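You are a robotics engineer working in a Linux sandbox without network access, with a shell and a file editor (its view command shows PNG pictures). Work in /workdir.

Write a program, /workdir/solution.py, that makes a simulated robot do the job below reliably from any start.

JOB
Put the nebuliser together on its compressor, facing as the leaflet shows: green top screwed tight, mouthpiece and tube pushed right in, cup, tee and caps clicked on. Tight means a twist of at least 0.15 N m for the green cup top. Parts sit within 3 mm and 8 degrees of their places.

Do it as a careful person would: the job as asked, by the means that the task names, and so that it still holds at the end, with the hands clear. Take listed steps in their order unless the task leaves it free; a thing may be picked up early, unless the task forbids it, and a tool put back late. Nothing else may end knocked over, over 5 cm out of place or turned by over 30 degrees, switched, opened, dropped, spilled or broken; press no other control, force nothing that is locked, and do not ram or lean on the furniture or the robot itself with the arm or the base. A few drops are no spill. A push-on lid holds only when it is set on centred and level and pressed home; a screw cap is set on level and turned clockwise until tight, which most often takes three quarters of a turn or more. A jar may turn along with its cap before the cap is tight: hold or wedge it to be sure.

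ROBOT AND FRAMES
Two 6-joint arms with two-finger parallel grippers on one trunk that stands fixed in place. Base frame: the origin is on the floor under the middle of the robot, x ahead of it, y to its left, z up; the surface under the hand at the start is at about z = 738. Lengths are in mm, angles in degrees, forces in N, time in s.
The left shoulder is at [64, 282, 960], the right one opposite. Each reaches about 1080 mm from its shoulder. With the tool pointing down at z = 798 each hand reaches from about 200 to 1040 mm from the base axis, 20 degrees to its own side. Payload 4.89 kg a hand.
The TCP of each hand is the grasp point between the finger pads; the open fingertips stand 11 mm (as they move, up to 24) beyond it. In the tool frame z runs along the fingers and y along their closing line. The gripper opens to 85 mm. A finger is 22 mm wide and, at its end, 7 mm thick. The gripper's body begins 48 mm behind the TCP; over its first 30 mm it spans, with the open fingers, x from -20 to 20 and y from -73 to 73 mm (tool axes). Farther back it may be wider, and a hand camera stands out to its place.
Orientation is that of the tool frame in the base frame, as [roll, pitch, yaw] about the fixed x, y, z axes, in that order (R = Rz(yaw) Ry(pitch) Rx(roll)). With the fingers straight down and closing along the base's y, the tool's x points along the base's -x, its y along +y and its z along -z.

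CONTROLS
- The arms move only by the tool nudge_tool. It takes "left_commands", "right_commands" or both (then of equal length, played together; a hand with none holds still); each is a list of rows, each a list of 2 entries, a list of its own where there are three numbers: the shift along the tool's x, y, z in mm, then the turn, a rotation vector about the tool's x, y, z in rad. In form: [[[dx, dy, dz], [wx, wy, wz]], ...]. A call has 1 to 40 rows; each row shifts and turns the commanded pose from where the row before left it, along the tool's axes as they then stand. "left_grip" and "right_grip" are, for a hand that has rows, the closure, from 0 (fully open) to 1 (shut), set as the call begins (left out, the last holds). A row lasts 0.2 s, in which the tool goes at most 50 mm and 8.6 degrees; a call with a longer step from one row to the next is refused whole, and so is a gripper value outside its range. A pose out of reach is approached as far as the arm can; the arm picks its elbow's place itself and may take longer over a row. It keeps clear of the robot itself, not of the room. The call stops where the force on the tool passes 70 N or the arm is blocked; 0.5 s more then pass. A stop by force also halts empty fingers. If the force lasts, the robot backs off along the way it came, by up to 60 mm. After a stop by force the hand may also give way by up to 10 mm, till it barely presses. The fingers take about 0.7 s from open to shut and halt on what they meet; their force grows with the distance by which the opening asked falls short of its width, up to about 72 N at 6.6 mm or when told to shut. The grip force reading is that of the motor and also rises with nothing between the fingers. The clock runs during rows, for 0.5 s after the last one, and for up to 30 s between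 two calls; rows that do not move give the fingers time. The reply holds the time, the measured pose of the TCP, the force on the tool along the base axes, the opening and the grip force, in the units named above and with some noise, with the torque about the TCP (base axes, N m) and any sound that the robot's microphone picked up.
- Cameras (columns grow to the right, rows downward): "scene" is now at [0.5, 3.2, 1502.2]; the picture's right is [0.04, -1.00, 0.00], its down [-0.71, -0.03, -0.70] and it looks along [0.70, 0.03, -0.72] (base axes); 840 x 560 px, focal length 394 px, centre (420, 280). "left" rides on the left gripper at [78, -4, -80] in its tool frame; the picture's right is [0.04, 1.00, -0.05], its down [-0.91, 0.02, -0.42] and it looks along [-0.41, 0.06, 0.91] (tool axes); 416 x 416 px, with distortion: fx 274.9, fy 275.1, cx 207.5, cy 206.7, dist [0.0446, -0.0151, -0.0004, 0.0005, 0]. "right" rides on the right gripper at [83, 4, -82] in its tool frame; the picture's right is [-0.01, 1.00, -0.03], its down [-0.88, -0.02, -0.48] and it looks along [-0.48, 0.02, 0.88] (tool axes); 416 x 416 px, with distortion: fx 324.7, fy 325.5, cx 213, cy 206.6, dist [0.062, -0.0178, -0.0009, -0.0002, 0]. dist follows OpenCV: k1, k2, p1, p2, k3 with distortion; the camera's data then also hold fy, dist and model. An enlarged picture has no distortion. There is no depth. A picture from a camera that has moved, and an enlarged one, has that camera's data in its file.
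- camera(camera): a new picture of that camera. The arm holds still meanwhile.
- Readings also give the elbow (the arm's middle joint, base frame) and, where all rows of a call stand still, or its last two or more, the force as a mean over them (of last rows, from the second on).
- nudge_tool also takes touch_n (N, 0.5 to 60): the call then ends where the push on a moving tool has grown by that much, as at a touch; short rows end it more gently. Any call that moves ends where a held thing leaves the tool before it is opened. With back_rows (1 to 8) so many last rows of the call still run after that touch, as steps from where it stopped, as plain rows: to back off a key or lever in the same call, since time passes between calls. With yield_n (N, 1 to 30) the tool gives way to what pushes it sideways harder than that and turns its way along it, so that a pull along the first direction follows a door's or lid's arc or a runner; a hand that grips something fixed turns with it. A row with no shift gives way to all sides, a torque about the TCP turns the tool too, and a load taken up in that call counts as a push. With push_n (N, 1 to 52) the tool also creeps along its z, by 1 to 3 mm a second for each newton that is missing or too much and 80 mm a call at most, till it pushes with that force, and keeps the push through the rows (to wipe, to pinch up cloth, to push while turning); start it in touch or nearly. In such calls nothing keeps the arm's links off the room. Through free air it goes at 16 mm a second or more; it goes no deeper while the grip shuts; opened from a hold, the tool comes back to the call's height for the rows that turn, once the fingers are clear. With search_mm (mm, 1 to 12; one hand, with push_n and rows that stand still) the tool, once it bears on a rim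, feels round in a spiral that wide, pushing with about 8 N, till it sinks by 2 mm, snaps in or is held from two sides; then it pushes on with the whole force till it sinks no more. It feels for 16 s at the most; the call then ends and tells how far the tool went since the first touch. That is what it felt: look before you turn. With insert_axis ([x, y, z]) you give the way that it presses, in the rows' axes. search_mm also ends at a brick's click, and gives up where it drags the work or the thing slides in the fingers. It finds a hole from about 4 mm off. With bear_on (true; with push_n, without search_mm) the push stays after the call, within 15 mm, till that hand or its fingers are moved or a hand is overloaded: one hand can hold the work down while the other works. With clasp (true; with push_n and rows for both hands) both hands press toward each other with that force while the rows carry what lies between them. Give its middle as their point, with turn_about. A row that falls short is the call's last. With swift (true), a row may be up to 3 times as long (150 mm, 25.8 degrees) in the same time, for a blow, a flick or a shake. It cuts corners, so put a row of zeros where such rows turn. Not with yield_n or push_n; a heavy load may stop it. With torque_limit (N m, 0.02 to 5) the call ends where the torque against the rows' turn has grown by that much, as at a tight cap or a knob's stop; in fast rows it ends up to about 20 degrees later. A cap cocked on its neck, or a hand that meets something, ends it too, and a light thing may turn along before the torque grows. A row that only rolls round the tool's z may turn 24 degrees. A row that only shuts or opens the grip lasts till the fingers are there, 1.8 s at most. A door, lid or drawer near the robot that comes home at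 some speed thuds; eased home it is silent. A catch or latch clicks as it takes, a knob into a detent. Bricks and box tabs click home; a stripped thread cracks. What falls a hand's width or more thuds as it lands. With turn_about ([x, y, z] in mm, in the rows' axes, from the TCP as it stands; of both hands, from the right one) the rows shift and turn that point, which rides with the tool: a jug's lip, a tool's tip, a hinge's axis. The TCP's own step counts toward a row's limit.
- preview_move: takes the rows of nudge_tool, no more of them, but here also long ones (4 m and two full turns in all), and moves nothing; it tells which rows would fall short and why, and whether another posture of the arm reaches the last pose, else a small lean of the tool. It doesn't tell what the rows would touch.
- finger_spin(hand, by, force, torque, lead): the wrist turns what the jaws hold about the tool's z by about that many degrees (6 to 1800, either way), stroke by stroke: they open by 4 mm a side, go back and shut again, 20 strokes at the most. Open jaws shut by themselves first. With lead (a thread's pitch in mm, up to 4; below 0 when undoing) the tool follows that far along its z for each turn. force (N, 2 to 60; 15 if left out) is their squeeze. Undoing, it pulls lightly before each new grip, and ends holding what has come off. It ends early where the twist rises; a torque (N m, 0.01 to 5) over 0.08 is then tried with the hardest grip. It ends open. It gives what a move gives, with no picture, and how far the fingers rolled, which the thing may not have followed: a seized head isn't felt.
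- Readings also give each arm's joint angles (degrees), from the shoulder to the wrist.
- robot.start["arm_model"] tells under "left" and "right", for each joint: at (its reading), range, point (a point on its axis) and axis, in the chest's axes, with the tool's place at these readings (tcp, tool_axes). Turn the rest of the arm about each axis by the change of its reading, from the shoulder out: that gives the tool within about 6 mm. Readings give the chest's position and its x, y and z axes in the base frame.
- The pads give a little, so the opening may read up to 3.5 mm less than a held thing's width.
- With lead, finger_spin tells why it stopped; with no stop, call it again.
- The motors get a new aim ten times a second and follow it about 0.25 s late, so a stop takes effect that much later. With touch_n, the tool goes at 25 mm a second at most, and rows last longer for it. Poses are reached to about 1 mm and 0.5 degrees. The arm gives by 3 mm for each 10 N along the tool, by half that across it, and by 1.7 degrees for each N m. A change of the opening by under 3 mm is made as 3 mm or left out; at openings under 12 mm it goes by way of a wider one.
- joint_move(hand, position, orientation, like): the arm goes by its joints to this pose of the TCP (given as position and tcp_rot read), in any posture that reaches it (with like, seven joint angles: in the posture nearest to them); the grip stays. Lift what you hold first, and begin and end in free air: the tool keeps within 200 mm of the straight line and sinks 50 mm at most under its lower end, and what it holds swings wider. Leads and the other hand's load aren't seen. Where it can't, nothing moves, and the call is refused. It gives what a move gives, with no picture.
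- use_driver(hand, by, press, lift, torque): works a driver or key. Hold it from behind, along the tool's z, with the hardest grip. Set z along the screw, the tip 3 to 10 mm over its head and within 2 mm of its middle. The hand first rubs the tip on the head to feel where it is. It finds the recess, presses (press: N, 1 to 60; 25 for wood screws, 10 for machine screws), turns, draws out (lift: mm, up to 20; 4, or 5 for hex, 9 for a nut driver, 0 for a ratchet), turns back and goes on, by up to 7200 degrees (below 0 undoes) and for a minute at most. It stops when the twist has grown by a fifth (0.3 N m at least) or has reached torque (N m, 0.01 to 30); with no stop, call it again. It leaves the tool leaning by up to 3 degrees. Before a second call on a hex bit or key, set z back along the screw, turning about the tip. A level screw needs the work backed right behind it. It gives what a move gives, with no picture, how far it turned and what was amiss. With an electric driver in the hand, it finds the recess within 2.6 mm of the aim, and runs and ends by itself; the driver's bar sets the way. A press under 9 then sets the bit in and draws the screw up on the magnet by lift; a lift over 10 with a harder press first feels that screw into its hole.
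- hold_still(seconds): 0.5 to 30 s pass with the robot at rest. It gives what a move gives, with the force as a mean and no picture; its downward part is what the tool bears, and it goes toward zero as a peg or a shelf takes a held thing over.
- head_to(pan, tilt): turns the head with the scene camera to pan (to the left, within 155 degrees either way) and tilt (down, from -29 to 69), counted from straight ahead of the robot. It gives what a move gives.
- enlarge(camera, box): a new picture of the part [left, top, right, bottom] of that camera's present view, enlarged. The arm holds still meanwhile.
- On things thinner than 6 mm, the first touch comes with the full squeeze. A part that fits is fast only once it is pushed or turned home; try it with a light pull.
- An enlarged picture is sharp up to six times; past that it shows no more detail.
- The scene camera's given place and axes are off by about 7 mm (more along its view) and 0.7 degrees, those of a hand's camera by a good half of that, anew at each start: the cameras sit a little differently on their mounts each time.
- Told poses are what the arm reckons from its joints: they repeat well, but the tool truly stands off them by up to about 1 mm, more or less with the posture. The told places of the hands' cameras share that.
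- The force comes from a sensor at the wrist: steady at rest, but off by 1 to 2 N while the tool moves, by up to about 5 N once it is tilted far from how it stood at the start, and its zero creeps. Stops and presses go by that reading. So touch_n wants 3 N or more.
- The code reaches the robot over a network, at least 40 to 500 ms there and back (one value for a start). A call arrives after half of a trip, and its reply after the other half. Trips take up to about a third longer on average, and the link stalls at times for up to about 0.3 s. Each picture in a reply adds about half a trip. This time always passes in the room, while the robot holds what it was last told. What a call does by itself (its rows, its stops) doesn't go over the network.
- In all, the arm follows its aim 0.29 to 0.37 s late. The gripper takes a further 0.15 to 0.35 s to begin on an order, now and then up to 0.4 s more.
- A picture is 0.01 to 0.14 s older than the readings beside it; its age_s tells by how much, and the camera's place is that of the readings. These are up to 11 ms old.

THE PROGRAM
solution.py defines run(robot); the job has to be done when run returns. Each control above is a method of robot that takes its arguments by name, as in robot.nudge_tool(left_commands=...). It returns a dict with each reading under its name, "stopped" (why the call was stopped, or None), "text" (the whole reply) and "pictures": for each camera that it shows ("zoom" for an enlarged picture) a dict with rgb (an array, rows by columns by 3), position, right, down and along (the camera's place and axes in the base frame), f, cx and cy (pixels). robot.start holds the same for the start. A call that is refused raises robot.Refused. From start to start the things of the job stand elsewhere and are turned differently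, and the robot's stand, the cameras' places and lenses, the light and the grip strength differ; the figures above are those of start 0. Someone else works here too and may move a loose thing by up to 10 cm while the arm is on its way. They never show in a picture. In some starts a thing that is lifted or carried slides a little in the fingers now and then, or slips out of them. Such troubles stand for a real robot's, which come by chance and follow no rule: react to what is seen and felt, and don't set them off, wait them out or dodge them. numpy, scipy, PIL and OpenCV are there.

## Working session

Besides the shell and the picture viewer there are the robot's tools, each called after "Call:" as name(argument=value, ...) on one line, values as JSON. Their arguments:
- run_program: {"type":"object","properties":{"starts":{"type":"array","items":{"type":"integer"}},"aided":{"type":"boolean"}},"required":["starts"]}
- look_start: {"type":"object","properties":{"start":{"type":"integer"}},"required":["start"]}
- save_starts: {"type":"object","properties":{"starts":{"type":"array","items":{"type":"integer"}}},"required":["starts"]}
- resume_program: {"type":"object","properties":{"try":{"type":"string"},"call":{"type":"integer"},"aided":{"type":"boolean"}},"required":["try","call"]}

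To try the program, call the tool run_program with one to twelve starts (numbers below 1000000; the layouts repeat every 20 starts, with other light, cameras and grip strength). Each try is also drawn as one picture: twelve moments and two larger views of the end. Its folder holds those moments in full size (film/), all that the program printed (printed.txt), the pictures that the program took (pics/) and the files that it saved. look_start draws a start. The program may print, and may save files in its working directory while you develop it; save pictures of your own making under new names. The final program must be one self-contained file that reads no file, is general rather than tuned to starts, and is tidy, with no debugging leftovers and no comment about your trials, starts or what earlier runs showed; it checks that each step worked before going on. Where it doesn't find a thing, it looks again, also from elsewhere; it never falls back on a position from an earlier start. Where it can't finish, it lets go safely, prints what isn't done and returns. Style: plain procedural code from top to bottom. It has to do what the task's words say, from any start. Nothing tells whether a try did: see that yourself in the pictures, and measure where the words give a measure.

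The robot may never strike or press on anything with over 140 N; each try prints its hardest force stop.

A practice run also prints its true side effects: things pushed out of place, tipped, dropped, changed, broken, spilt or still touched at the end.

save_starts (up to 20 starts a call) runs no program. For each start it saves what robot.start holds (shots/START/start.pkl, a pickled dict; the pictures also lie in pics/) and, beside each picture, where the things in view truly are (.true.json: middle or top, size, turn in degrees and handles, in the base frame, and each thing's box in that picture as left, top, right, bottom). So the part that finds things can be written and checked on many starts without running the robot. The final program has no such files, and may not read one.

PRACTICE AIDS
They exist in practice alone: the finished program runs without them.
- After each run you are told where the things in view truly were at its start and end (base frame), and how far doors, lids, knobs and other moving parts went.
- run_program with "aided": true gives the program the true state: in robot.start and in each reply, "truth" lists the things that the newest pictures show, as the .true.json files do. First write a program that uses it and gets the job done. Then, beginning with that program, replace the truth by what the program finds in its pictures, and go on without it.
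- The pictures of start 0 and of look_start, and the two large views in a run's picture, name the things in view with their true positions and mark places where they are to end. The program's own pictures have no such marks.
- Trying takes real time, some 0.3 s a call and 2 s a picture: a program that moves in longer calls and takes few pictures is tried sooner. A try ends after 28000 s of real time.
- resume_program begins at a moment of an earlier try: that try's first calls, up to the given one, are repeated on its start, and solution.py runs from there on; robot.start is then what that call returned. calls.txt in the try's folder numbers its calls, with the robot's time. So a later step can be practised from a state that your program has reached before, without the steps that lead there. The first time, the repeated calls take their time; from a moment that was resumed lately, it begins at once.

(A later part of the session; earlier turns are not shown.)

View /tmp/ends.png

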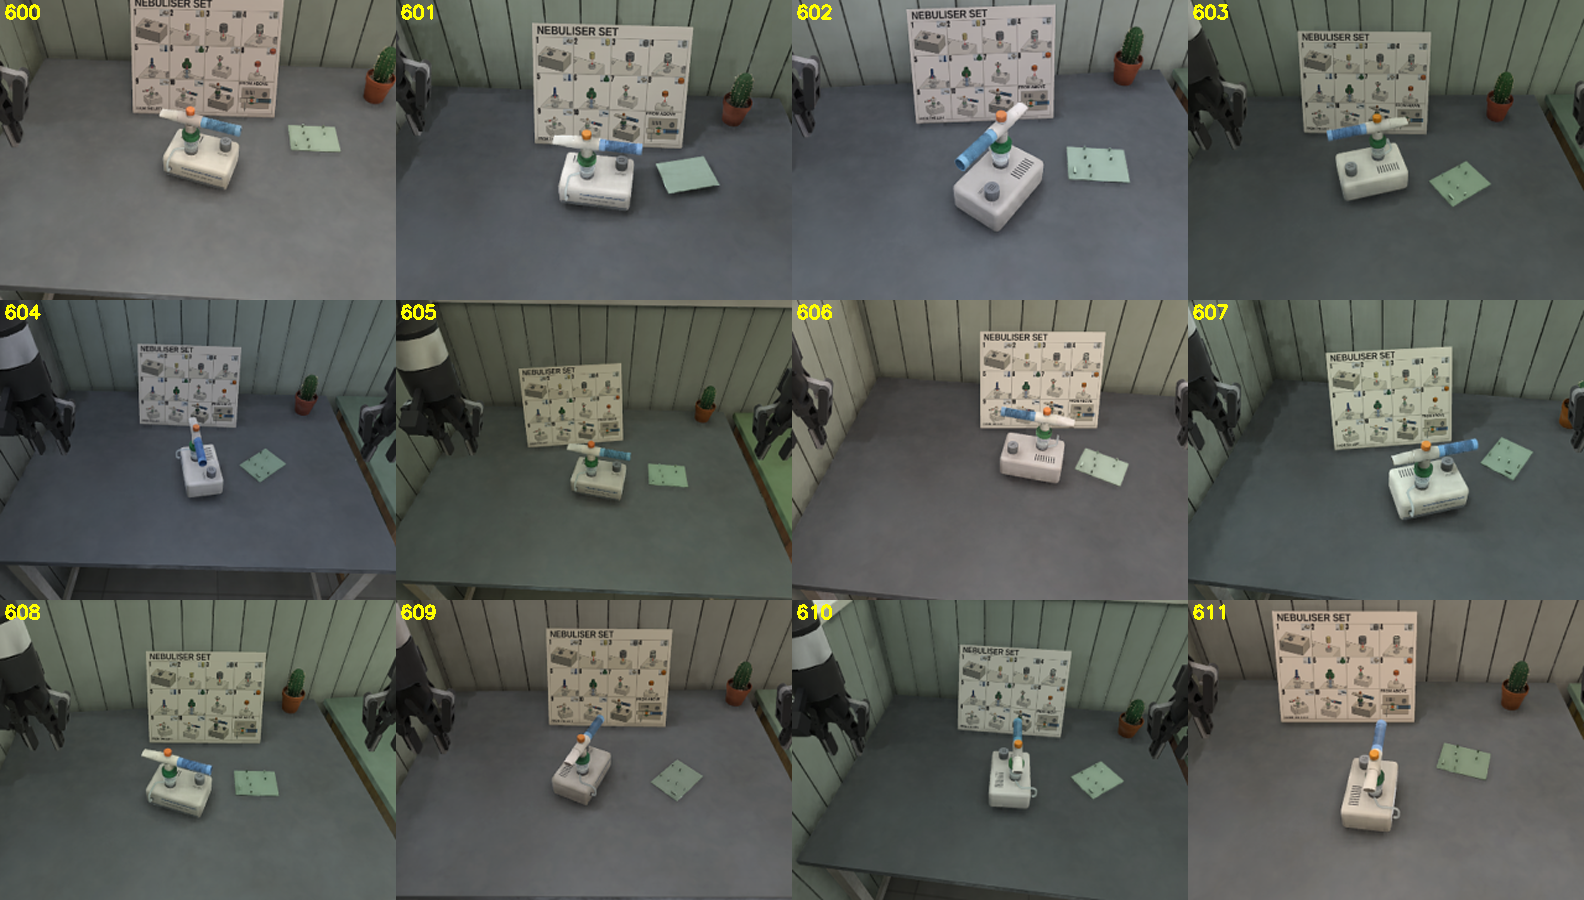

